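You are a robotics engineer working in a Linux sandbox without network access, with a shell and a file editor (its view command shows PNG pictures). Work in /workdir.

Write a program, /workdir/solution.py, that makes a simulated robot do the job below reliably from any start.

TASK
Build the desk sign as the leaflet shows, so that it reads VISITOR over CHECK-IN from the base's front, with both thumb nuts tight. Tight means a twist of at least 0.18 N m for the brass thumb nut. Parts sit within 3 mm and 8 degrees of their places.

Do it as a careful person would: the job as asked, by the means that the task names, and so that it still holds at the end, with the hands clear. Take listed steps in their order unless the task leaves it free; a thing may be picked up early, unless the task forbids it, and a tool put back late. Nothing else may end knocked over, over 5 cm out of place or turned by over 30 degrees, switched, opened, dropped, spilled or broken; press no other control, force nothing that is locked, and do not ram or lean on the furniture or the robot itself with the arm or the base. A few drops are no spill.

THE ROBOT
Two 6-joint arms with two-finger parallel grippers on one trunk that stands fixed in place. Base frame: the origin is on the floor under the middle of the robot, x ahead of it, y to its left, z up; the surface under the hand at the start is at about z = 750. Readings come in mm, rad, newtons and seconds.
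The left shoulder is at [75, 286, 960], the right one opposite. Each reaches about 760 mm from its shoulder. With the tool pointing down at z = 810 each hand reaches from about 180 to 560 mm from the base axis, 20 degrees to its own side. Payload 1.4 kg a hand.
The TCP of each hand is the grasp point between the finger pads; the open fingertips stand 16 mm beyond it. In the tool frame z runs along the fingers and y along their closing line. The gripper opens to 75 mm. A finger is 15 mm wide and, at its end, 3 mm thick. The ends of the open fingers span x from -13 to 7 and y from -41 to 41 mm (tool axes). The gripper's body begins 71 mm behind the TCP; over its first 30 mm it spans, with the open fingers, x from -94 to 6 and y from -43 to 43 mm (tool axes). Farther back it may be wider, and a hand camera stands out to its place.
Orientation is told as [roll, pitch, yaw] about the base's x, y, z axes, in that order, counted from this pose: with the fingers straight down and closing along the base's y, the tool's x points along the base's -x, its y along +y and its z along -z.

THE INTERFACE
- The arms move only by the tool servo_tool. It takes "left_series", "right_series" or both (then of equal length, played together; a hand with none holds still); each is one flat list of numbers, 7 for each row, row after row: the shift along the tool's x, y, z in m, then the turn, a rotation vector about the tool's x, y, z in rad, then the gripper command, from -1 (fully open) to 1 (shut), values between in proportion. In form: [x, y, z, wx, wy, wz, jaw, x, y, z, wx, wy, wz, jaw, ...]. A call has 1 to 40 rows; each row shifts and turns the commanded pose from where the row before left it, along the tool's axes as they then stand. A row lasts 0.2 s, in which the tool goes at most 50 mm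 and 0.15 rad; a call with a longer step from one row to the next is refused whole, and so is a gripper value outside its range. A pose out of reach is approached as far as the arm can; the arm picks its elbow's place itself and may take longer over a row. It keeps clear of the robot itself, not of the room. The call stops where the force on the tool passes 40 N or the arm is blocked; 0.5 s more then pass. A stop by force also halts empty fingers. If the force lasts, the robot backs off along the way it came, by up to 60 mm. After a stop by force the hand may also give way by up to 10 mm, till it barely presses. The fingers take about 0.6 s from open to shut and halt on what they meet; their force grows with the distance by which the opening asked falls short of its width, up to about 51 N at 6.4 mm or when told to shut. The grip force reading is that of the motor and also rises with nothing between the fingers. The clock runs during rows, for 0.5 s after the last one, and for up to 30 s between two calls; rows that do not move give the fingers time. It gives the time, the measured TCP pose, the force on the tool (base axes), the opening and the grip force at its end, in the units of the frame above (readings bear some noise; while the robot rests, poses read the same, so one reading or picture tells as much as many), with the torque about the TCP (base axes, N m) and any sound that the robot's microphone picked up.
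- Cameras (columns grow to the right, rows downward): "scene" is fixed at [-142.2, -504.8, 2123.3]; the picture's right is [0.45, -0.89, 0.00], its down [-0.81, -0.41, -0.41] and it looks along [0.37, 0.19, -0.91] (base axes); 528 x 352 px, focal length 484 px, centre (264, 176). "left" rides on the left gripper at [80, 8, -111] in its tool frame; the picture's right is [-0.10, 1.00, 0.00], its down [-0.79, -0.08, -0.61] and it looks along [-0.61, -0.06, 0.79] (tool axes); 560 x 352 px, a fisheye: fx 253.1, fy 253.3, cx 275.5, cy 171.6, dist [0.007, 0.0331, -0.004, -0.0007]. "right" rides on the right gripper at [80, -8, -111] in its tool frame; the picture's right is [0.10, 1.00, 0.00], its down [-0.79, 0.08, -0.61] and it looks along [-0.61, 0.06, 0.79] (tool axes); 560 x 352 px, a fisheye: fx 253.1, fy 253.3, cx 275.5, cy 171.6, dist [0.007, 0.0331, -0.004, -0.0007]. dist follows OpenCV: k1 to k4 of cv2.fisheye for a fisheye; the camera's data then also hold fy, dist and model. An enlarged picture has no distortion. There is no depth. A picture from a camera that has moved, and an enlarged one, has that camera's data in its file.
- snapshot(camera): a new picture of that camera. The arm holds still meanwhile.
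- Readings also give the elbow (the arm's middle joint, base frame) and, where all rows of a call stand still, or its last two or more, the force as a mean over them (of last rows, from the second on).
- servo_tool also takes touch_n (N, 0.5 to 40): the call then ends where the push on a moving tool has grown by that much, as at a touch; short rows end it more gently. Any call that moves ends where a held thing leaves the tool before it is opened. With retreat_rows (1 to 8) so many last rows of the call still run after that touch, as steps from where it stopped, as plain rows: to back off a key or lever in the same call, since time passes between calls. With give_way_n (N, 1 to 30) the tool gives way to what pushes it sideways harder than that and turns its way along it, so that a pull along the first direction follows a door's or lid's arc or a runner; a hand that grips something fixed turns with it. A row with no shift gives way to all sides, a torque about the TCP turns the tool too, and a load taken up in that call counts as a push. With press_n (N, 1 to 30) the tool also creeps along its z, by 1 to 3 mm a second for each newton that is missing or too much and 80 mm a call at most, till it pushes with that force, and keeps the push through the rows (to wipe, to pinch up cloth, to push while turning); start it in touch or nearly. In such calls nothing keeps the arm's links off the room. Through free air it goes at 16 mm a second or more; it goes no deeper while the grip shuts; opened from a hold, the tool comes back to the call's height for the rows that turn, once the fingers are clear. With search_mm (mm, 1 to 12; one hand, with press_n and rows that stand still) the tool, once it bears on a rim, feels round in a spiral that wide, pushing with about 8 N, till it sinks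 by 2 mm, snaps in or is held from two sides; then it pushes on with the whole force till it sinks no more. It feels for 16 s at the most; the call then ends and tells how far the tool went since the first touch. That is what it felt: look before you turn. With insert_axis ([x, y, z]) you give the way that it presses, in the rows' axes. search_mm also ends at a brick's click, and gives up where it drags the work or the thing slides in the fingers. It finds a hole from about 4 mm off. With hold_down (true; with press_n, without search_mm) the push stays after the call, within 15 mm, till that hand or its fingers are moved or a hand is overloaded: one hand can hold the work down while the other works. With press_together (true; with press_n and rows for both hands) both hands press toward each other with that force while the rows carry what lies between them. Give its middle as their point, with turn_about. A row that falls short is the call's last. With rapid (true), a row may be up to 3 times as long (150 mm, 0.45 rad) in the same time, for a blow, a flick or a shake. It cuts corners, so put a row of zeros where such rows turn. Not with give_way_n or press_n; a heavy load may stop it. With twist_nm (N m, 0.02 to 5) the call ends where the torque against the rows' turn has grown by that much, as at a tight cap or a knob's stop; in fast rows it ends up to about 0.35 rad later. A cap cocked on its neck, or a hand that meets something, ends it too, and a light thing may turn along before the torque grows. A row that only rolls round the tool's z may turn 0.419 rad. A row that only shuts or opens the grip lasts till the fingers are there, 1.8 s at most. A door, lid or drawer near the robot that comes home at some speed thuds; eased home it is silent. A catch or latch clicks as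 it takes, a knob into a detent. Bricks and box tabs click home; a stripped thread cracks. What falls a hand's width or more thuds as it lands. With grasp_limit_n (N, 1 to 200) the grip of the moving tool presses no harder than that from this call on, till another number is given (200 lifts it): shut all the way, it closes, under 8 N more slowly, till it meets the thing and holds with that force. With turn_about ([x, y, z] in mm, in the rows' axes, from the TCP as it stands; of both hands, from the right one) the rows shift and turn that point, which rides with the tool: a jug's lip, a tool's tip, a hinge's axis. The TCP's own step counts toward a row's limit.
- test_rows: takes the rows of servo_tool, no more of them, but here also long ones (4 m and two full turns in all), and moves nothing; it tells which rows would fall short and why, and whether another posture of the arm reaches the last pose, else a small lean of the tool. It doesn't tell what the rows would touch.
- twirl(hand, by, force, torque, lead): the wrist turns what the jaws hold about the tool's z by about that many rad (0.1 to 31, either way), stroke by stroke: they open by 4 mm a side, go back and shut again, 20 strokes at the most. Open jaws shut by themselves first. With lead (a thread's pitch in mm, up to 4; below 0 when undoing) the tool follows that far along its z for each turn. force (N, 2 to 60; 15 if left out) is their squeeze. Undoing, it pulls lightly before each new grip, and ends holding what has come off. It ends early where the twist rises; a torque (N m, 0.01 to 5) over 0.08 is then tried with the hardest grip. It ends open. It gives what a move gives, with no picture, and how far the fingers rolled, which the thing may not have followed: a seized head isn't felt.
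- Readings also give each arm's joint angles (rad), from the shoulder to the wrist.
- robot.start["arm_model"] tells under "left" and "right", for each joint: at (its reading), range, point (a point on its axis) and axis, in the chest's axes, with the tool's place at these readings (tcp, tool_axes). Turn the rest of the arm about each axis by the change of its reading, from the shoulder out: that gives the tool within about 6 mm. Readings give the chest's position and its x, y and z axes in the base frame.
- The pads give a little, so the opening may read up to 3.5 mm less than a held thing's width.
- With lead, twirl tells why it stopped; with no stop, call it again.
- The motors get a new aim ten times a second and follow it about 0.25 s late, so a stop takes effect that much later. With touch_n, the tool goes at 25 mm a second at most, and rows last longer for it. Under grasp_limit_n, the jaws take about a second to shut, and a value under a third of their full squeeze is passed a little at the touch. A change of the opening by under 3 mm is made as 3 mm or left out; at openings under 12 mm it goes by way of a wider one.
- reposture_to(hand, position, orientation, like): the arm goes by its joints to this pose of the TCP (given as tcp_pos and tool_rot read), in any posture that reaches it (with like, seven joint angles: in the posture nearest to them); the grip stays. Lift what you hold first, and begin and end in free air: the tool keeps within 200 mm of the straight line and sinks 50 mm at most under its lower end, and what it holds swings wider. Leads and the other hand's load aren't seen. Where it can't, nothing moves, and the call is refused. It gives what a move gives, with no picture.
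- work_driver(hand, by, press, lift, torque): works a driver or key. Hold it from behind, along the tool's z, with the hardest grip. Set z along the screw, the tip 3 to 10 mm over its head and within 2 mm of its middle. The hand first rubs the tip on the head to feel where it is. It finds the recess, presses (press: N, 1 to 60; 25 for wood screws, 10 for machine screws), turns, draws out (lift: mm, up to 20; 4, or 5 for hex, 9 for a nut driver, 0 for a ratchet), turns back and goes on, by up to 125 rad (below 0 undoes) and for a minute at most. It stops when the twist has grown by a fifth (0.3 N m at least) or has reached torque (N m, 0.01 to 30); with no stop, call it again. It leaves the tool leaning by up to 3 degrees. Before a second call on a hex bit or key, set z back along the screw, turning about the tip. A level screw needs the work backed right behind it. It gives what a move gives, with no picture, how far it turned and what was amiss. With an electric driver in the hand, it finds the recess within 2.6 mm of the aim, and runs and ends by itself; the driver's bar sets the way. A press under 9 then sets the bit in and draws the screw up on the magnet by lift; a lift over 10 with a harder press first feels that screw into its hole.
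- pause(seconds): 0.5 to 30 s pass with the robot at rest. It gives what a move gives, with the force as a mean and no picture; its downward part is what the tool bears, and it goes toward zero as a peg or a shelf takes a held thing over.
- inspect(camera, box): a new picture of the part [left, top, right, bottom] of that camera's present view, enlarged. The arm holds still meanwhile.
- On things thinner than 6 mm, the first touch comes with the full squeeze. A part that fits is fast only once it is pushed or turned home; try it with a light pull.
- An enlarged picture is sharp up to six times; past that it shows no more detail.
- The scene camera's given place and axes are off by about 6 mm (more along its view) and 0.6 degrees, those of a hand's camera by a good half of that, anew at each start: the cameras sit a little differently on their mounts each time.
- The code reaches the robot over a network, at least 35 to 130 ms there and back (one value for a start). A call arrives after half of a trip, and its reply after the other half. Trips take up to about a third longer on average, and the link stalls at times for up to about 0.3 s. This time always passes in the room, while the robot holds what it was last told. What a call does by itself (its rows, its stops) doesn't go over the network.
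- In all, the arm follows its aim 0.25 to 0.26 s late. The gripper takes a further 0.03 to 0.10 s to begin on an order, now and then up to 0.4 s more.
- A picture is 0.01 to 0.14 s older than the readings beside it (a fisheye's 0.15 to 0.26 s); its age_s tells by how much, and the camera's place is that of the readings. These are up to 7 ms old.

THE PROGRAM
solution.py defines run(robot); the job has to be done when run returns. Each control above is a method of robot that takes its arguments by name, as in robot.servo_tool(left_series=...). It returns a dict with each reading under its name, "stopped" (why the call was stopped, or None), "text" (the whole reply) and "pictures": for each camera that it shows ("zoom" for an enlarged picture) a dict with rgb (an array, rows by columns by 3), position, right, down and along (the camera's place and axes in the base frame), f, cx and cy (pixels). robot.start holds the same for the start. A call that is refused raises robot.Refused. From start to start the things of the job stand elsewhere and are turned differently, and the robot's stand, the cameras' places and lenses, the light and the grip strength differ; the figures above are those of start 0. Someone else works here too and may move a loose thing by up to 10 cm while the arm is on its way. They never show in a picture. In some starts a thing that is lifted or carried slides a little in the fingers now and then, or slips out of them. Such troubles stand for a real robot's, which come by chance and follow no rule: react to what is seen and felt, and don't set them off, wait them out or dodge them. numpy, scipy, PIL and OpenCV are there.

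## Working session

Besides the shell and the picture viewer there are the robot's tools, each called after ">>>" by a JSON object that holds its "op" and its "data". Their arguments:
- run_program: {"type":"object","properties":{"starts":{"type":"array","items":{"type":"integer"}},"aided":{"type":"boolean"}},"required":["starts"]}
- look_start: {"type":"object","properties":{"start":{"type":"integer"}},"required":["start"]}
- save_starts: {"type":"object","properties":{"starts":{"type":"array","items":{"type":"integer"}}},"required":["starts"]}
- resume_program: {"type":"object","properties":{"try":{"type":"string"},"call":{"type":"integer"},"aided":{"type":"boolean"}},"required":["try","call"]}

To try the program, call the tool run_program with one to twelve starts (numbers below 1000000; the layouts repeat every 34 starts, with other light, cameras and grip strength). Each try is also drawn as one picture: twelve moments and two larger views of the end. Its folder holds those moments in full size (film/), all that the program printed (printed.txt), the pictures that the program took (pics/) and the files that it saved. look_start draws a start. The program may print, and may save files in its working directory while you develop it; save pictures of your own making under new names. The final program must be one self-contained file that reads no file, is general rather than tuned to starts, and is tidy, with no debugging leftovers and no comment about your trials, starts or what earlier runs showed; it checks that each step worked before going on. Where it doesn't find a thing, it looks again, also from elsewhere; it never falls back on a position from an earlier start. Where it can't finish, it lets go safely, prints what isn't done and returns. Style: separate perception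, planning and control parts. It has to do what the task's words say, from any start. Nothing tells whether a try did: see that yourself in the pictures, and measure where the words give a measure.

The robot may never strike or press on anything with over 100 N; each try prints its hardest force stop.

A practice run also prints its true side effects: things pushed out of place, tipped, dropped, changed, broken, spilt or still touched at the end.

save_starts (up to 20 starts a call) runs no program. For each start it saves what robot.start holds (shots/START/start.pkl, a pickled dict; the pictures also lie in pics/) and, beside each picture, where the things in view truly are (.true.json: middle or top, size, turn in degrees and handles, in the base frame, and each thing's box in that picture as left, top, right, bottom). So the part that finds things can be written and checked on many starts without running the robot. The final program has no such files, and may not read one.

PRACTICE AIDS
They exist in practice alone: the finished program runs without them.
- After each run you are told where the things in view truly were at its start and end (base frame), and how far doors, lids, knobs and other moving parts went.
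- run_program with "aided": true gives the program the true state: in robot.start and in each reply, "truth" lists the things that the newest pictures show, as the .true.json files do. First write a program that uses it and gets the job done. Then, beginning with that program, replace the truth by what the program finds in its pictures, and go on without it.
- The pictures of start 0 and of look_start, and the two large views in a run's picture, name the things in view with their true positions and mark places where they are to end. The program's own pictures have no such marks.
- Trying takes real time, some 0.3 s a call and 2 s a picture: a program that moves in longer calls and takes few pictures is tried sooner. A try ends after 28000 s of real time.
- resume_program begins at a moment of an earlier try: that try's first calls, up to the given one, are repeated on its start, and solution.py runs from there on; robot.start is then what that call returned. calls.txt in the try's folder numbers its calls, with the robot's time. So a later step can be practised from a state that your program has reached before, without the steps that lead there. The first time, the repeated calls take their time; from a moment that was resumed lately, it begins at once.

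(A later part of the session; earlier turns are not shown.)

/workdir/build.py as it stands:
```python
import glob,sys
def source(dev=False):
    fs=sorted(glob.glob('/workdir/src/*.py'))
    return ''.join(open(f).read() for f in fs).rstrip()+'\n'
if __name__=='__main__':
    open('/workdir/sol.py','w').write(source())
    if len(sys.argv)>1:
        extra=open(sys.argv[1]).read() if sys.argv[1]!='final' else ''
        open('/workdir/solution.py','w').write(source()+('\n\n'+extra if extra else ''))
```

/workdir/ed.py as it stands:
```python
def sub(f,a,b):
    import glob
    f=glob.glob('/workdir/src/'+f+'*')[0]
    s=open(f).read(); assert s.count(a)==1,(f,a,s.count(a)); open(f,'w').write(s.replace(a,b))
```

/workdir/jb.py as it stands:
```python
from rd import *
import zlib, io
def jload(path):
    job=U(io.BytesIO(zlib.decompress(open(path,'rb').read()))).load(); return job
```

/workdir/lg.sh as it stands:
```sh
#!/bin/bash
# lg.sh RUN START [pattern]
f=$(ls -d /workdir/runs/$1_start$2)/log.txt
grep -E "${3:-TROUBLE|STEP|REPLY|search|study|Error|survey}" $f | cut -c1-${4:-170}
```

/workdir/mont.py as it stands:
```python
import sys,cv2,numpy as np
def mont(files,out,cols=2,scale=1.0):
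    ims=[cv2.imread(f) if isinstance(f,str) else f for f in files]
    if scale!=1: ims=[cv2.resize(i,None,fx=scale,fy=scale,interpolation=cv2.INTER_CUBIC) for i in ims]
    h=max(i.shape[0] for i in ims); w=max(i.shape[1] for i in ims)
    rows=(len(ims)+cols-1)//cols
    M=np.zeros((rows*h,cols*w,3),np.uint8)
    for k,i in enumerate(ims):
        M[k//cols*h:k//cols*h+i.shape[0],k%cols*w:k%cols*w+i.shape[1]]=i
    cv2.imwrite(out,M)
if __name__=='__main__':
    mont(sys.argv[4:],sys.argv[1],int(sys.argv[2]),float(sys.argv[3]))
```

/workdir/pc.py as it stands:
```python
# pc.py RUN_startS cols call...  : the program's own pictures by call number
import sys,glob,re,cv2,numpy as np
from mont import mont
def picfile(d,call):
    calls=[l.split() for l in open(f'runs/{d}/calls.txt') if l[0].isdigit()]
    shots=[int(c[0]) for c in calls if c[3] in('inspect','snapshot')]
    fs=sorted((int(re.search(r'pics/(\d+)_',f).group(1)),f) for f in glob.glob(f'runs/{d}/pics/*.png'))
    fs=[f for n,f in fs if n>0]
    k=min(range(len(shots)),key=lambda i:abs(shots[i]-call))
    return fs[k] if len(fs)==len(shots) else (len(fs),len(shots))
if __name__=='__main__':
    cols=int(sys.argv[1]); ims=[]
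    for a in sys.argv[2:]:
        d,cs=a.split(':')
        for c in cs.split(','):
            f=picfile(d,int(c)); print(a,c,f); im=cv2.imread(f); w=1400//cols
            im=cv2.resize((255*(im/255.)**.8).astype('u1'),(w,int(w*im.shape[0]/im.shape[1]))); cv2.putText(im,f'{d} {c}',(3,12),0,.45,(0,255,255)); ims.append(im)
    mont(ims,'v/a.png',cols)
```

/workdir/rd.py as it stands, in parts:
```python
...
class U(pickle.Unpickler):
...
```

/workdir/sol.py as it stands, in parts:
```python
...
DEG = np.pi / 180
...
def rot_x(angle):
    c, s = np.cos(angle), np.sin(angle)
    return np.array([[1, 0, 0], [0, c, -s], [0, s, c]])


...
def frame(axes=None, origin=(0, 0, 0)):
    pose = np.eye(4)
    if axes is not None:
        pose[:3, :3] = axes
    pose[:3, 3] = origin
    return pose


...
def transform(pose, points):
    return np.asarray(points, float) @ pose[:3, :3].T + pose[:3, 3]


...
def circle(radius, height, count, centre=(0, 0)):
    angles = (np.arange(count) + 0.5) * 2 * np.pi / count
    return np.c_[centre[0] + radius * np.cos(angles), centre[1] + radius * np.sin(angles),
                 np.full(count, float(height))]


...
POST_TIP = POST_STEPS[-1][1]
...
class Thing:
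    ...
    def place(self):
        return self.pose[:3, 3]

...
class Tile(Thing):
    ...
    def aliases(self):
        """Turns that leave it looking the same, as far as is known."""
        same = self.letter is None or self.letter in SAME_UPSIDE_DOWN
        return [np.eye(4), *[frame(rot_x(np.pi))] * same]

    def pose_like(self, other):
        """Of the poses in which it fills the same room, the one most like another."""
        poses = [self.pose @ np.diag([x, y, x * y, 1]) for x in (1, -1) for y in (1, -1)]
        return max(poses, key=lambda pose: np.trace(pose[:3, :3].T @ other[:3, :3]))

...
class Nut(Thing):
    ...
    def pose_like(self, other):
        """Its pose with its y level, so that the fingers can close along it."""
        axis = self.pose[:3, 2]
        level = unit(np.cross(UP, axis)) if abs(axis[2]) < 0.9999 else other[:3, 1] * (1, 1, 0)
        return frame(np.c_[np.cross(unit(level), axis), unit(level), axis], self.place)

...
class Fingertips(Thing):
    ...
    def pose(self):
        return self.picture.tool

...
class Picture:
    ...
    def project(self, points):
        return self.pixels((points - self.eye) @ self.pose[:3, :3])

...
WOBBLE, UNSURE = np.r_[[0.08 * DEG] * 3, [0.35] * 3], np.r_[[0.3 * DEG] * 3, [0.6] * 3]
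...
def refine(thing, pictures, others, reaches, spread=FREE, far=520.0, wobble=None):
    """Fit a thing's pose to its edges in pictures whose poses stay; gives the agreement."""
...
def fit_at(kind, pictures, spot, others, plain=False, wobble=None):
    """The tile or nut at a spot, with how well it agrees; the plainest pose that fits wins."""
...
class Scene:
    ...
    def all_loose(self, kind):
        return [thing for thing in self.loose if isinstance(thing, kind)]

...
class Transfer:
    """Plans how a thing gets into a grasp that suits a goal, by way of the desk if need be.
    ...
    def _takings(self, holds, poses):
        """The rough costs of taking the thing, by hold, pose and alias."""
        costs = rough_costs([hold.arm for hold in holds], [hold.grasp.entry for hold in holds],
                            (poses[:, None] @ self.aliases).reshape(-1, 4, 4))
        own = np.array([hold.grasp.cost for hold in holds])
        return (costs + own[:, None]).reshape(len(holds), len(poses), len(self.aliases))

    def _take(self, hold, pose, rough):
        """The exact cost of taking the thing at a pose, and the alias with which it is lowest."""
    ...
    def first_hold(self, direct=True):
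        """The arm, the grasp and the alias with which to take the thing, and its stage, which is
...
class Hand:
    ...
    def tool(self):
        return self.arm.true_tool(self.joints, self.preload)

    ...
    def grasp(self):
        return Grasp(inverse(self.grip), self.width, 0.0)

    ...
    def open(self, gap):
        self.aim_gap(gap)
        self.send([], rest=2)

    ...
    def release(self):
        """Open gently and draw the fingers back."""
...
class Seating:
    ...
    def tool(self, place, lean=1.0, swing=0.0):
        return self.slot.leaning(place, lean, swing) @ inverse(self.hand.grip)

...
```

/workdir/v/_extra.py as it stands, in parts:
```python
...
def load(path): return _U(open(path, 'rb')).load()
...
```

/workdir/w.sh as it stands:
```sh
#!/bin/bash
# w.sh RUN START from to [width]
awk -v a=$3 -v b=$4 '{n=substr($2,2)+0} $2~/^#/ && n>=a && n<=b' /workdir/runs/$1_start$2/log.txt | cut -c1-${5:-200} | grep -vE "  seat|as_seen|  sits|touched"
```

View /workdir/v/a.png

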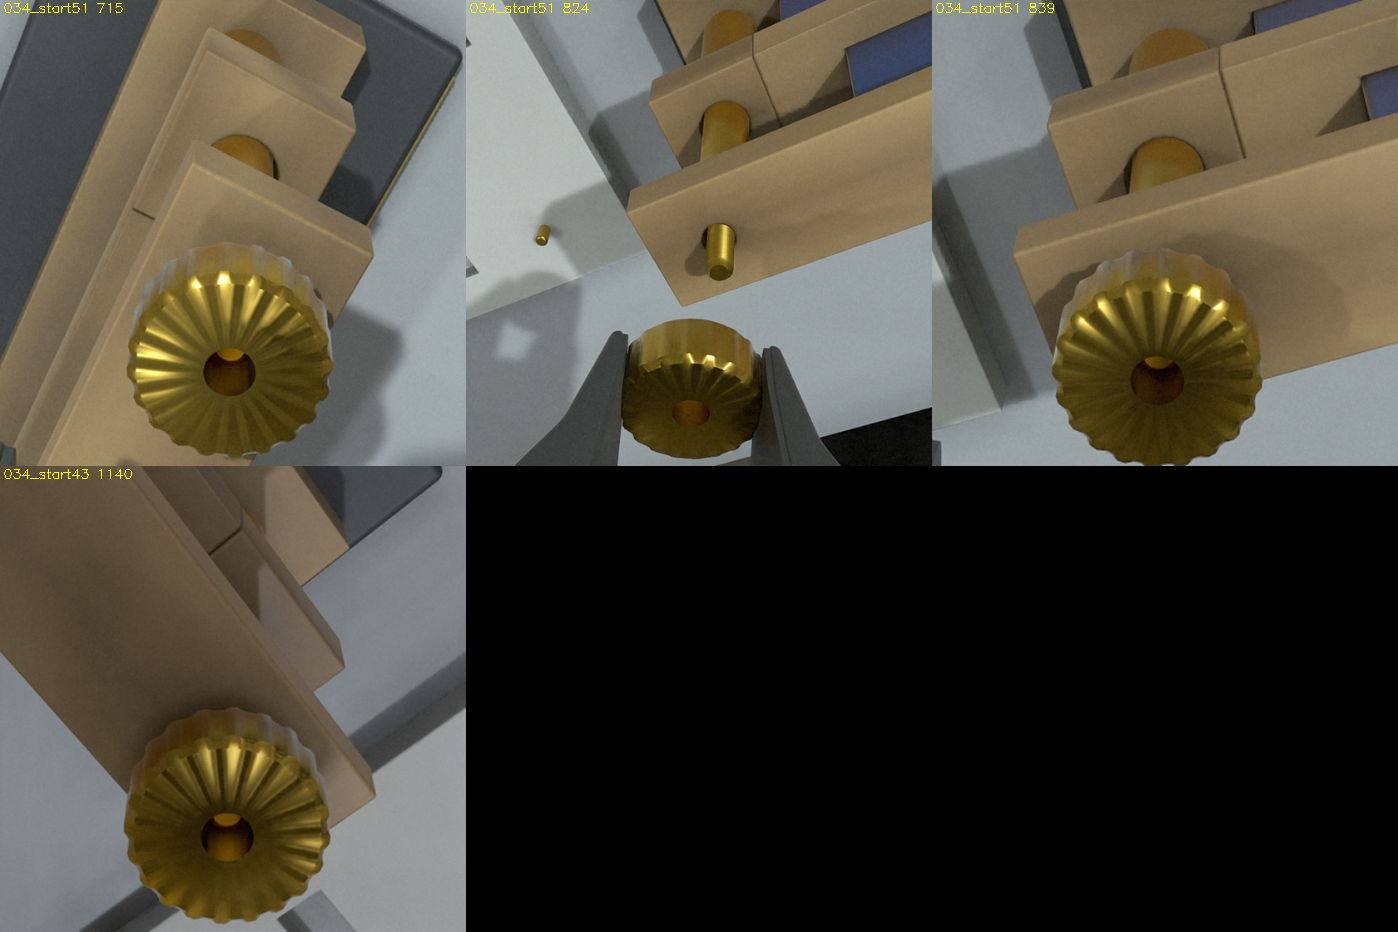

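```bash
cd /workdir; ./lg.sh 034 50 "TROUBLE|STEP start|STEP tight|study|pick.*Nut|search| now" 190 | tail -32; ./lg.sh 034 55 "TROUBLE|STEP start|STEP tight|study|pick.*Nut|search| now" 190 | tail -22; grep -h Nut runs/034_start50/log.txt | head -2;  grep -h Nut runs/034_start55/log.txt | head -2; ls runs/034_start50/*study* runs/034_start55/*study*
```

```text
 1502.0 #691   study Nut@[ 266 -248  757] [ 266.2 -248.5  758.8] z[ 0.02 -0.   -1.  ] yaw-175 -> [ 266.1 -248.1  757.1] z[-0.02  0.   -1.  ] yaw-5 fit 0.83
 1502.0 #691 TROUBLE there is no way to take a thumb nut Nut@[ 266 -248  757] < advance fetch start_nut work run <module>
 1512.4 #694  search Nut [ 266.13 -248.1   757.11]
 1529.5 #702  now ['Nut@[309 103 761]', 'Nut@[ 266 -248  759]']
 1529.5 #702 STEP start_nut (0.0, -152.0)
 1546.1 #708   study Nut@[ 266 -248  758] [ 266.2 -248.5  759. ] z[ 0.02  0.   -1.  ] yaw-176 -> [ 266.3 -248.4  757.6] z[ 0.01  0.   -1.  ] yaw-176 fit 0.85
 1546.1 #708 TROUBLE there is no way to take a thumb nut Nut@[ 266 -248  758] < advance fetch start_nut work run <module>
 1558.5 #711  search Nut [ 266.26 -248.36  757.63]
 1575.8 #719  now ['Nut@[309 103 761]', 'Nut@[ 266 -248  760]']
 1575.8 #719 STEP start_nut (0.0, -152.0)
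 1593.1 #725   study Nut@[ 266 -248  758] [ 266.2 -248.4  759.7] z[ 0.01  0.   -1.  ] yaw-179 -> [ 266.4 -248.5  758. ] z[ 0.01  0.   -1.  ] yaw-179 fit 0.85
 1593.1 #725 TROUBLE there is no way to take a thumb nut Nut@[ 266 -248  758] < advance fetch start_nut work run <module>
 1603.5 #728  search Nut [ 266.41 -248.5   758.  ]
 1621.3 #736  now ['Nut@[309 103 761]', 'Nut@[ 266 -248  759]']
 1621.3 #736 STEP start_nut (0.0, -152.0)
 1638.4 #742   study Nut@[ 266 -249  758] [ 266.5 -248.3  759. ] z[ 0.02 -0.   -1.  ] yaw-178 -> [ 266.5 -248.6  758.5] z[ 0.01 -0.   -1.  ] yaw-178 fit 0.86
 1638.4 #742 TROUBLE there is no way to take a thumb nut Nut@[ 266 -249  758] < advance fetch start_nut work run <module>
 1650.5 #745  search Nut [ 266.46 -248.62  758.48]
 1668.2 #753  now ['Nut@[309 103 761]', 'Nut@[ 266 -248  759]']
 1668.2 #753 STEP start_nut (0.0, -152.0)
 1684.8 #759   study Nut@[ 267 -249  758] [ 266.4 -248.3  758.9] z[ 0.01 -0.01 -1.  ] yaw-178 -> [ 266.5 -248.6  758.3] z[ 0.01 -0.   -1.  ] yaw-178 fit 0.85
 1684.8 #759 TROUBLE there is no way to take a thumb nut Nut@[ 267 -249  758] < advance fetch start_nut work run <module>
 1697.4 #762  search Nut [ 266.51 -248.61  758.35]
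 1715.5 #770  now ['Nut@[309 103 761]', 'Nut@[ 266 -249  759]']
 1715.5 #770 STEP start_nut (0.0, -152.0)
 1731.9 #776   study Nut@[ 267 -248  759] [ 266.3 -248.8  759.3] z[ 0.02 -0.01 -1.  ] yaw-175 -> [ 266.5 -248.4  758.8] z[ 0. -0. -1.] yaw-175 fit 0.75
 1731.9 #776 TROUBLE there is no way to take a thumb nut Nut@[ 267 -248  759] < advance fetch start_nut work run <module>
 1745.5 #779  search Nut [ 266.53 -248.38  758.83]
 1763.6 #787  now ['Nut@[309 103 761]', 'Nut@[ 266 -248  759]']
 1763.6 #787 STEP start_nut (0.0, -152.0)
 1779.6 #793   study Nut@[ 266 -248  758] [ 266.3 -248.   759.1] z[ 0.02 -0.01 -1.  ] yaw-178 -> [ 266.4 -248.3  758. ] z[ 0.01 -0.   -1.  ] yaw-178 fit 0.86
 1779.6 #793 TROUBLE there is no way to take a thumb nut Nut@[ 266 -248  758] < advance fetch start_nut work run <module>
 1578.8 #753   study Nut@[ 371 -454  759] [ 371.  -454.9  760. ] z[-0.69 -0.05  0.73] yaw86 -> [ 370.8 -454.1  759.5] z[-0.68  0.    0.73] yaw91 fit 0.87
 1578.8 #753 TROUBLE there is no way to take a thumb nut Nut@[ 371 -454  759] < advance fetch start_nut work run <module>
 1589.2 #756  search Nut [ 370.79 -454.05  759.49]
 1604.2 #764  now ['Nut@[324  -2 771]', 'Nut@[ 371 -455  760]']
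 1604.2 #764 STEP start_nut (0.0, -152.0)
 1616.7 #770   study Nut@[ 371 -454  759] [ 371.4 -455.1  760. ] z[-0.65 -0.15  0.74] yaw75 -> [ 370.7 -453.7  759.2] z[-0.66  0.    0.75] yaw91 fit 0.86
 1616.7 #770 TROUBLE there is no way to take a thumb nut Nut@[ 371 -454  759] < advance fetch start_nut work run <module>
 1626.2 #773  search Nut [ 370.69 -453.73  759.15]
 1646.5 #782  now ['Nut@[324  -2 771]', 'Nut@[ 371 -455  761]']
 1646.5 #782 STEP start_nut (0.0, -152.0)
 1668.3 #789   study Nut@[ 371 -456  759] [ 370.5 -455.3  761. ] z[-0.68 -0.1   0.73] yaw77 -> [ 371.2 -455.6  759.2] z[-0.69  0.    0.73] yaw90 fit 0.87
 1668.3 #789 TROUBLE there is no way to take a thumb nut Nut@[ 371 -456  759] < advance fetch start_nut work run <module>
 1679.3 #792  search Nut [ 371.21 -455.57  759.23]
 1707.2 #803  now ['Nut@[324  -2 771]', 'Nut@[ 371 -455  761]']
 1707.2 #803 STEP start_nut (0.0, -152.0)
 1728.4 #810   study Nut@[ 372 -455  759] [ 371.  -455.3  760.8] z[-0.69  0.15  0.71] yaw107 -> [ 371.6 -455.1  759. ] z[-0.68  0.    0.73] yaw90 fit 0.87
 1728.4 #810 TROUBLE there is no way to take a thumb nut Nut@[ 372 -455  759] < advance fetch start_nut work run <module>
 1741.0 #813  search Nut [ 371.61 -455.05  758.98]
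 1768.7 #824  now ['Nut@[324  -2 771]', 'Nut@[ 371 -455  760]']
 1768.7 #824 STEP start_nut (0.0, -152.0)
 1789.6 #831   study Nut@[ 372 -455  757] [ 370.9 -455.2  760.4] z[-0.71 -0.01  0.7 ] yaw89 -> [ 372.3 -455.1  757.2] z[-0.67  0.    0.74] yaw89 fit 0.79
 1789.6 #831 TROUBLE there is no way to take a thumb nut Nut@[ 372 -455  757] < advance fetch start_nut work run <module>
   Nut [ 323.6 -278.4  762.4] z[-0.46  0.01 -0.89] yaw-91
   Nut [309.3 102.6 760.8] z[-0.52  0.15  0.84] yaw-81
   Nut [324.4  -2.  770.9] z[-0. -0.  1.] yaw-1
   Nut [ 368.6 -454.9  762.1] z[-0.83  0.14  0.54] yaw92
runs/034_start50/k0075_study.pkl
runs/034_start50/k0118_study.pkl
runs/034_start50/k0236_study.pkl
runs/034_start50/k0655_study.pkl
runs/034_start50/k0674_study.pkl
runs/034_start50/k0691_study.pkl
runs/034_start50/k0708_study.pkl
runs/034_start50/k0725_study.pkl
runs/034_start50/k0742_study.pkl
runs/034_start50/k0759_study.pkl
runs/034_start50/k0776_study.pkl
runs/034_start50/k0793_study.pkl
runs/034_start55/k0155_study.pkl
runs/034_start55/k0220_study.pkl
runs/034_start55/k0542_study.pkl
runs/034_start55/k0598_study.pkl
runs/034_start55/k0702_study.pkl
runs/034_start55/k0719_study.pkl
runs/034_start55/k0736_study.pkl
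runs/034_start55/k0753_study.pkl
runs/034_start55/k0770_study.pkl
runs/034_start55/k0789_study.pkl
runs/034_start55/k0810_study.pkl
runs/034_start55/k0831_study.pkl
```

```bash
cd /workdir; ./w.sh 034 50 640 691; ./w.sh 034 55 690 753; python pc.py 3 034_start50:651,653,689,691 034_start55:698,702; grep -A26 "scene " runs/034_start50/log.txt | grep -E "Base|Tray|Cradle|Stand|Leaf";  grep -A26 "scene " runs/034_start55/log.txt | grep -E "Base|Tray|Cradle|Stand|Leaf"
```

```text
 1376.8 #640   mount [135.6 131.9] gap 27.4
 1380.5 #642   mount [119.3 120.4] gap 27.4
 1390.0 #647   rise Rail@[ 360 -101  870] -0.1 fit 0.82
 1395.7 #649   rise Rail@[ 360 -101  870] 0.2 fit 0.84
 1395.7 #649 STEP start_nut (0.0, -152.0)
 1408.5 #655   study Nut@[ 323 -278  766] [ 324.7 -277.9  760.9] z[-0.75  0.   -0.66] yaw-43 -> [ 322.5 -278.   766.3] z[-0.21  0.   -0.98] yaw41 fit 0.62
 1408.5 #655  pick right Nut@[ 323 -278  766] [ 322.5 -278.   766.3] z[ 0.18  0.11 -0.98] yaw-109 w25 z[-0.87  0.    0.5 ] tip[-3.  0.  4.] c1.0
 1418.2 #657   confirm Nut@[ 322 -279  766] fit 0.52 [-0.   0.   2.6 -0.5 -0.9 -0.3] OK 1
 1424.8 #660   held gap 24.7
 1433.0 #662   in hand fit 0.54 (tool axes) [-0.   9.9  0.1  2.  -0.2  5.2]
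 1444.1 #668  set down Nut@[ 256 -260  762] [ 256.  -260.   762.3] z[1. 0. 0.] yaw90
 1457.1 #674   study Nut@[ 266 -248  757] [ 256.  -260.   762.3] z[1. 0. 0.] yaw90 -> [ 266.3 -248.2  757.5] z[-0.01  0.   -1.  ] yaw90 fit 0.85
 1457.1 #674 TROUBLE there is no way to take a thumb nut Nut@[ 266 -248  757] < advance fetch start_nut work run <module>
 1457.1 #674 STEP recover
 1468.2 #677  search Nut [ 266.3  -248.19  757.5 ]
 1485.4 #685  now ['Nut@[309 103 761]', 'Nut@[ 266 -248  759]']
 1485.4 #685 STEP start_nut (0.0, -152.0)
 1502.0 #691   study Nut@[ 266 -248  757] [ 266.2 -248.5  758.8] z[ 0.02 -0.   -1.  ] yaw-175 -> [ 266.1 -248.1  757.1] z[-0.02  0.   -1.  ] yaw-5 fit 0.83
 1502.0 #691 TROUBLE there is no way to take a thumb nut Nut@[ 266 -248  757] < advance fetch start_nut work run <module>
 1502.0 #691 STEP recover
 1441.7 #694   rise Rail@[ 359 -250  870] 0.6 fit 0.90
 1446.3 #696   rise Rail@[ 359 -250  870] 1.1 fit 0.85
 1446.3 #696 STEP start_nut (0.0, -152.0)
 1459.7 #702   study Nut@[ 371 -454  759] [ 368.6 -454.9  762.1] z[-0.83  0.14  0.54] yaw92 -> [ 371.  -454.3  758.9] z[-0.68  0.    0.74] yaw91 fit 0.87
 1459.7 #702 TROUBLE there is no way to take a thumb nut Nut@[ 371 -454  759] < advance fetch start_nut work run <module>
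 1459.7 #702 STEP recover
 1472.1 #705  search Nut [ 371.05 -454.31  758.93]
 1487.3 #713  now ['Nut@[324  -2 771]', 'Nut@[ 371 -455  760]']
 1487.3 #713 STEP start_nut (0.0, -152.0)
 1498.8 #719   study Nut@[ 371 -454  759] [ 371.1 -455.1  760.3] z[-0.68  0.09  0.73] yaw101 -> [ 371.1 -453.8  758.9] z[-0.68  0.    0.74] yaw91 fit 0.88
 1498.8 #719 TROUBLE there is no way to take a thumb nut Nut@[ 371 -454  759] < advance fetch start_nut work run <module>
 1498.8 #719 STEP recover
 1511.0 #722  search Nut [ 371.1  -453.77  758.87]
 1526.1 #730  now ['Nut@[324  -2 771]', 'Nut@[ 371 -455  760]']
 1526.1 #730 STEP start_nut (0.0, -152.0)
 1538.7 #736   study Nut@[ 371 -454  759] [ 371.1 -455.4  760.3] z[-0.67  0.14  0.73] yaw106 -> [ 370.7 -453.9  758.8] z[-0.67  0.    0.74] yaw90 fit 0.86
 1538.7 #736 TROUBLE there is no way to take a thumb nut Nut@[ 371 -454  759] < advance fetch start_nut work run <module>
 1538.7 #736 STEP recover
 1550.7 #739  search Nut [ 370.75 -453.89  758.77]
 1566.0 #747  now ['Nut@[324  -2 771]', 'Nut@[ 371 -455  760]']
 1566.0 #747 STEP start_nut (0.0, -152.0)
 1578.8 #753   study Nut@[ 371 -454  759] [ 371.  -454.9  760. ] z[-0.69 -0.05  0.73] yaw86 -> [ 370.8 -454.1  759.5] z[-0.68  0.    0.73] yaw91 fit 0.87
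 1578.8 #753 TROUBLE there is no way to take a thumb nut Nut@[ 371 -454  759] < advance fetch start_nut work run <module>
 1578.8 #753 STEP recover
034_start50:651,653,689,691 651 runs/034_start50/pics/708_zoom.png
034_start50:651,653,689,691 653 runs/034_start50/pics/710_zoom.png
034_start50:651,653,689,691 689 runs/034_start50/pics/748_zoom.png
034_start50:651,653,689,691 691 runs/034_start50/pics/750_zoom.png
034_start55:698,702 698 runs/034_start55/pics/756_zoom.png
034_start55:698,702 702 runs/034_start55/pics/760_zoom.png
   76.1 #46 scene Base [ 359.9 -101.3  750. ] z[ 0. -0.  1.] yaw-0
   Tray [ 402. -400.  750.] z[0. 0. 1.] yaw2
   Tray [390. 202. 750.] z[0. 0. 1.] yaw0
   Leaflet [574.1 -84.7 750. ] z[-0.  0.  1.] yaw7
   Stand [ 3.8 -0.8 -0. ] z[-0.  0.  1.] yaw0
   Cradle [ 484.4 -101.1  750. ] z[0. 0. 1.] yaw2
   Cradle [ 484.4 -101.2  750. ] z[0. 0. 1.] yaw2
   73.5 #46 scene Base [ 359.4 -250.4  750. ] z[ 0. -0.  1.] yaw0
   Tray [400.  52. 750.] z[0. 0. 1.] yaw0
   Tray [ 402. -550.  750.] z[0. 0. 1.] yaw0
   Leaflet [ 599.9 -239.4  750. ] z[ 0. -0.  1.] yaw-5
   Stand [ 4.4 -1.4 -0. ] z[-0. -0.  1.] yaw0
   Cradle [ 484.6 -250.2  750. ] z[0. 0. 1.] yaw-0
   Cradle [ 484.8 -250.2  750. ] z[0. 0. 1.] yaw-0
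```

View /workdir/v/a.png

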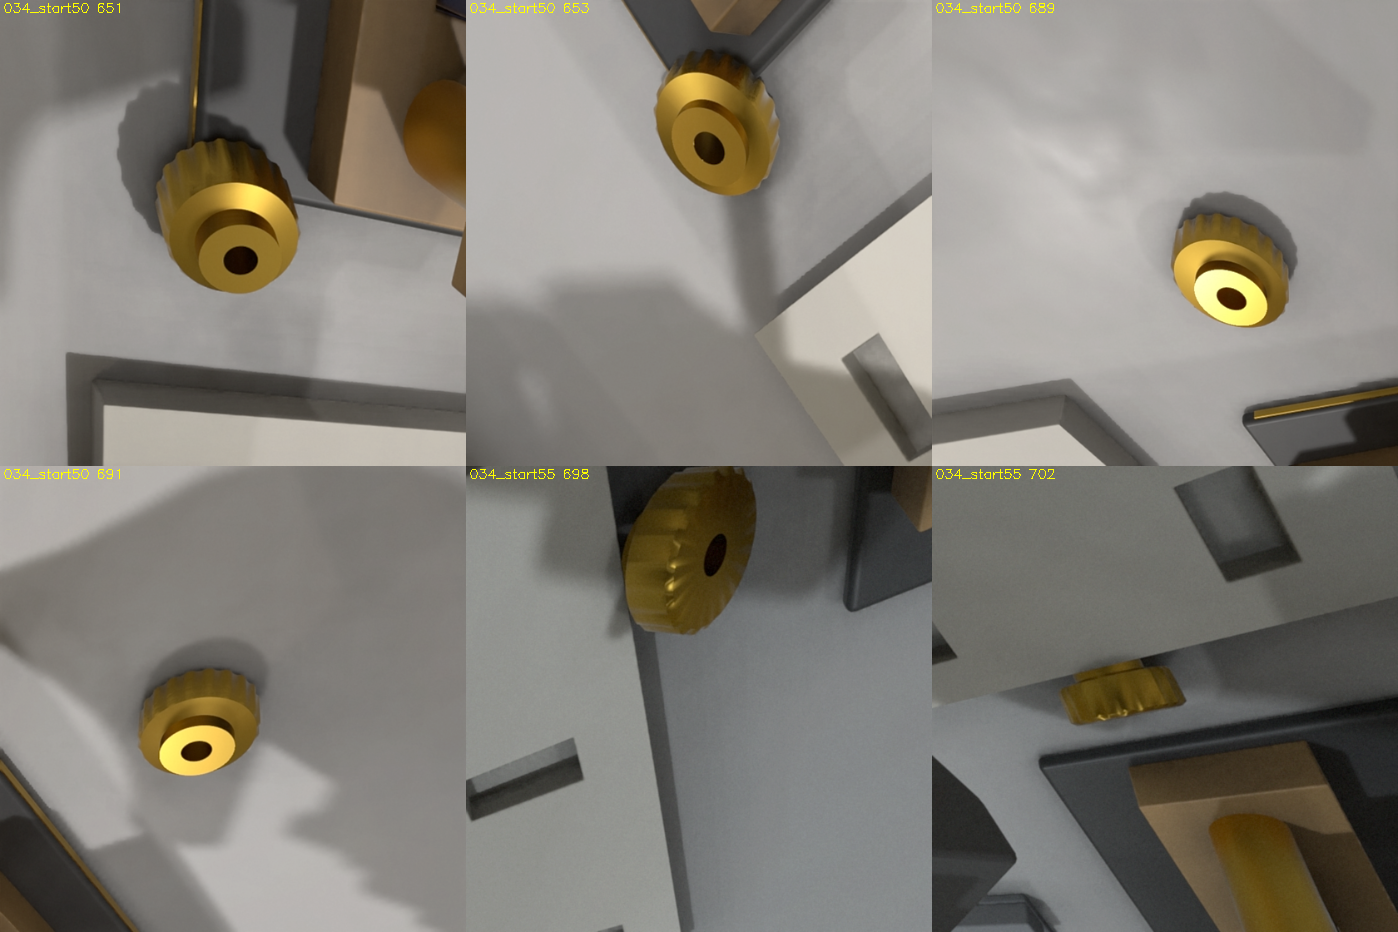

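```bash
cd /workdir; cat off.py mont.py compat.py; cat > q30.py <<'E'
from rd import *
# overlay rings on upside-down nut study pictures
ims=[]
prof=eval(sys.argv[1])
for f in sys.argv[2:]:
    kind,spot,others,*P=U(open(f,'rb')).load()
    fit,nut=fit_at(Nut,P,spot,others,wobble=UNSURE); print(f,fit,nut.pose[:3,2].round(2),nut.place.round(1))
    for p in P:
        n=copy.copy(nut); refine(n,[p],others,(2,1),np.r_[[1e-4]*3,1,1,1])
        uv=p.project(n.place); r=np.ptp(p.project(n.corners),axis=0).max()*0.62; k=230/r
        M=np.array([[k,0,230-k*uv[0]],[0,k,230-k*uv[1]]])
        im=cv2.warpAffine((255*(p.rgb[...,::-1]/255.)**.6).astype('u1'),M,(460,460),flags=cv2.INTER_CUBIC)
        for rad,z in prof:
            for q in p.project(transform(n.pose,circle(rad,z,48)))@M[:,:2].T+M[:,2]: cv2.circle(im,tuple(int(round(v*16)) for v in q),14,(0,255,0),-1,cv2.LINE_AA,4)
        ims.append(im)
mont(ims,'v/a.png',3)
E
python build.py; python q30.py "[(12.7,8),(12.7,-3),(9.5,-8),(3.1,-8)]" runs/034_start50/k0691_study.pkl runs/034_start55/k0702_study.pkl
```

```text
"""offline helpers"""
import sys,os,time,pickle; sys.path.insert(0,'/workdir')
os.environ['OMP_NUM_THREADS']='1'; os.environ['OPENBLAS_NUM_THREADS']='1'
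if not os.environ.get('NB'): os.system('python /workdir/build.py')
from sol import *
import sol, xl, sv
from mont import mont
from tr import truth
np.set_printoptions(precision=2,suppress=True,linewidth=200,legacy="1.25")
def survey(s):
    d=sv.load(s); arms={}; pics={'left':[],'right':[]}; zoom={}
    for p in d['pics']:
        side=p['side']
        if side not in arms: arms[side]=Arm(side,inverse(xl.read(p['reading'],side))@camera_pose(p))
        q=Picture(p,arms[side],arms[side].backward(p['cmd']),75.,np.zeros(3,'f4')); q.tag=p['tag']
        if p['tag']=='fingers': zoom[side]=q
        else: pics[side].append(q)
    for side in pics:
        w=balance_white(pics[side])
        for q in pics[side]+[zoom[side]]: q.white=w
    return arms,pics,zoom
def ortho(pics,z,x=(100,750),y=(-800,450),step=2.,far=450):
    X,Y=np.meshgrid(np.arange(x[1],x[0],-step),np.arange(y[1],y[0],-step),indexing='ij'); P=np.stack([X,Y,np.full_like(X,z)],-1)
    acc=np.zeros(X.shape+(3,)); W=np.zeros(X.shape)+1e-12
    for p in pics:
        seen,_=p.shows('blue',P); dist=np.linalg.norm(P-p.eye,axis=-1); w=seen*(dist<far)*(300/dist)**4
        acc+=w[...,None]*sample(p.rgb,p.project(P)); W+=w
    return np.clip(acc/W[...,None]*1.3,0,255).astype('u1')[...,::-1].copy()
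def draw(p,sightings,scale=2,gam=.75):
    im=cv2.resize((255*(p.rgb[...,::-1]/255.)**gam).astype('u1'),None,fx=scale,fy=scale,interpolation=cv2.INTER_CUBIC)
    for s in sightings:
        if s.picture is p and len(s.points):
            e=misfit(s)[0]
            for uv,k in zip(p.project(transform(s.thing.pose,s.points)),e):
                cv2.circle(im,tuple(int(round(v*16)) for v in (uv+.5)*scale-.5),14,(0,255,0) if abs(k)<2.5 else (0,0,255),-1,cv2.LINE_AA,4)
    return im
import sys,cv2,numpy as np
def mont(files,out,cols=2,scale=1.0):
    ims=[cv2.imread(f) if isinstance(f,str) else f for f in files]
    if scale!=1: ims=[cv2.resize(i,None,fx=scale,fy=scale,interpolation=cv2.INTER_CUBIC) for i in ims]
    h=max(i.shape[0] for i in ims); w=max(i.shape[1] for i in ims)
    rows=(len(ims)+cols-1)//cols
    M=np.zeros((rows*h,cols*w,3),np.uint8)
    for k,i in enumerate(ims):
        M[k//cols*h:k//cols*h+i.shape[0],k%cols*w:k%cols*w+i.shape[1]]=i
    cv2.imwrite(out,M)
if __name__=='__main__':
    mont(sys.argv[4:],sys.argv[1],int(sys.argv[2]),float(sys.argv[3]))
def _arm_state(self, d):
    self.__dict__.update(d)
    if 'footing' not in d and len(self.errors) == 35:
        e = self.errors.copy(); old = shift(*self.foot) @ twist_frame(e[6:12]) @ shift(*-self.foot)
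        self.assume(e); self.footing = old; self.zeroing = np.zeros(3); self.carry(np.eye(4))
Arm.__setstate__ = _arm_state
runs/034_start50/k0691_study.pkl 0.8255768395284706 [-0.02  0.   -1.  ] [ 266.1 -248.1  757.1]
runs/034_start55/k0702_study.pkl 0.8657692684196556 [-0.01  0.68  0.74] [ 371.  -454.3  758.9]
```

View /workdir/v/a.png

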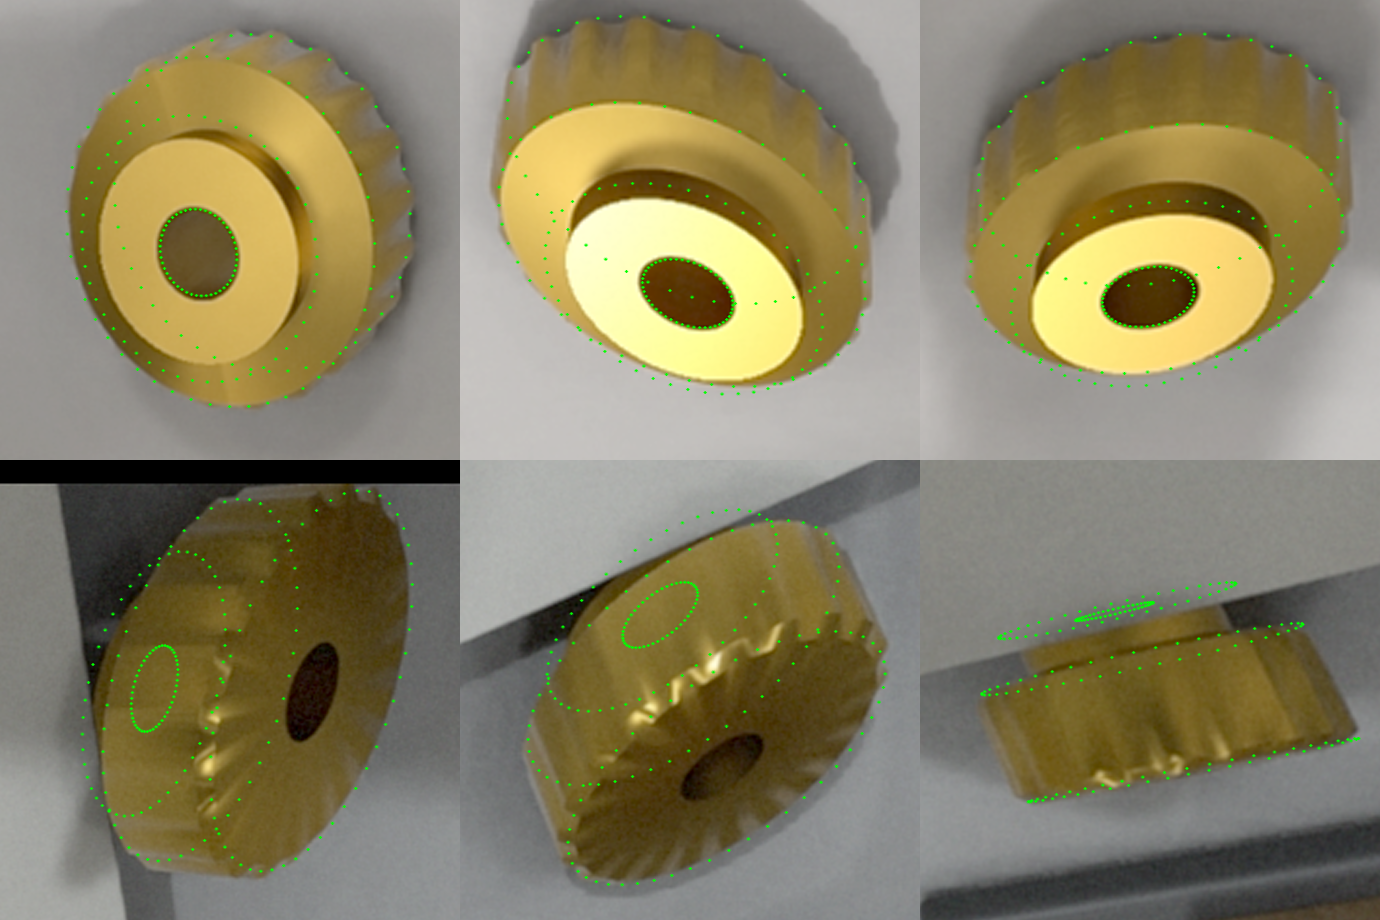

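```bash
cd /workdir; python - <<'E'
from ed import sub
sub('30',"(9.5, -8.0, -3.0)","(8.0, -8.0, -3.0)")
E
cat > q31.py <<'E'
from jb import *
import time
for f,pose in (('runs/034_start50/job0685.pkl',frame(rot_x(np.pi),(266.1,-248.1,757.5))),):
    job=jload(f); sc=job.scene; nut=min(sc.all_loose(Nut),key=lambda n:np.linalg.norm(n.place-pose[:3,3])); nut.pose=pose; nut.pose=nut.pose_like(np.eye(4))
    tip=transform(sc.base.pose,(0,-152,POST_TIP))
    plan=Transfer(sc,nut,job.arms,functools.partial(nut_cost,tip=tip))
    print(len(plan.stages),np.isfinite(plan.goals).sum())
    rough=plan._takings(plan.holds,nut.pose[None])[:,0]; print('rough ok',np.isfinite(rough).any(1).sum())
    for h,r in zip(plan.holds,rough):
        if np.isfinite(r).any():
            c,a=plan._take(h,nut.pose,r); k=r.argmin(); tool=nut.pose@plan.aliases[k]@h.grasp.entry
            print(h.arm.side,h.grasp.tool[:3,2].round(2),transform(h.grasp.tool,(0,0,16)).round(1),r.min().round(1),c, np.isfinite(r).sum())
    t=time.time(); print(plan.first_hold(),time.time()-t)
E
python q31.py
```

```text
1848 15
rough ok 3
right [0. 0. 1.] [0.  0.  3.5] 4.1 4.160333544570827 17
right [0.17 0.   0.98] [0.2 0.  3.5] 4.9 4.965963136355147 17
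right [-0.17  0.    0.98] [-0.2  0.   3.5] 4.9 4.878808703307545 16
None 5.710922479629517
```

```bash
cd /workdir; cat > q31.py <<'E'
from jb import *
import time
cases={50:('runs/034_start50/job0685.pkl',frame(rot_x(np.pi),(266.1,-248.1,757.5))),55:('runs/034_start55/job0713.pkl',frame(rot_x(-47*DEG),(371,-454.3,758.9)))}
for s in sys.argv[1:]:
    f,pose=cases[int(s)]
    job=jload(f); sc=job.scene; nut=min(sc.all_loose(Nut),key=lambda n:np.linalg.norm(n.place-pose[:3,3])); nut.pose=pose; nut.pose=nut.pose_like(np.eye(4))
    tip=transform(sc.base.pose,(0,-152,POST_TIP))
    goal=functools.lru_cache(maxsize=None)(functools.partial(nut_cost,tip=tip))
    plan=Transfer(sc,nut,job.arms,goal)
    print(len(plan.stages),np.isfinite(plan.goals).sum(),len(plan.holds))
    rough=plan._takings(plan.holds,nut.pose[None])[:,0]; print('rough ok',np.isfinite(rough).any(1).sum())
    for h,r in zip(plan.holds,rough):
        if np.isfinite(r).any():
            c,a=plan._take(h,nut.pose,r)
            if np.isfinite(c): print(h.arm.side,h.grasp.tool[:3,2].round(2),transform(h.grasp.tool,(0,0,16)).round(1),r.min().round(1),c, np.isfinite(r).sum())
    for _ in range(4):
        t=time.time(); r=Transfer(sc,nut,job.arms,goal).first_hold(); 
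        if r is None: print('NONE',time.time()-t); break
        arm,g,al,st=r; tool=nut.pose@al@g.entry
        print(f'{time.time()-t:.1f}s',arm.side,'tool z',tool[:3,2].round(2),'tip',transform(g.tool,(0,0,16)).round(1),'w',g.width, st and (st.release[:3,3].round(),np.degrees(np.arccos(st.release[2,2])).round(),np.degrees(np.arccos(st.rest[2,2])).round()))
        if st is None: break
        nut.pose=st.rest; nut.pose=nut.pose_like(nut.pose)
E
python q31.py 55
```

```text
1848 15 228
rough ok 39
NONE 3.5241267681121826
```

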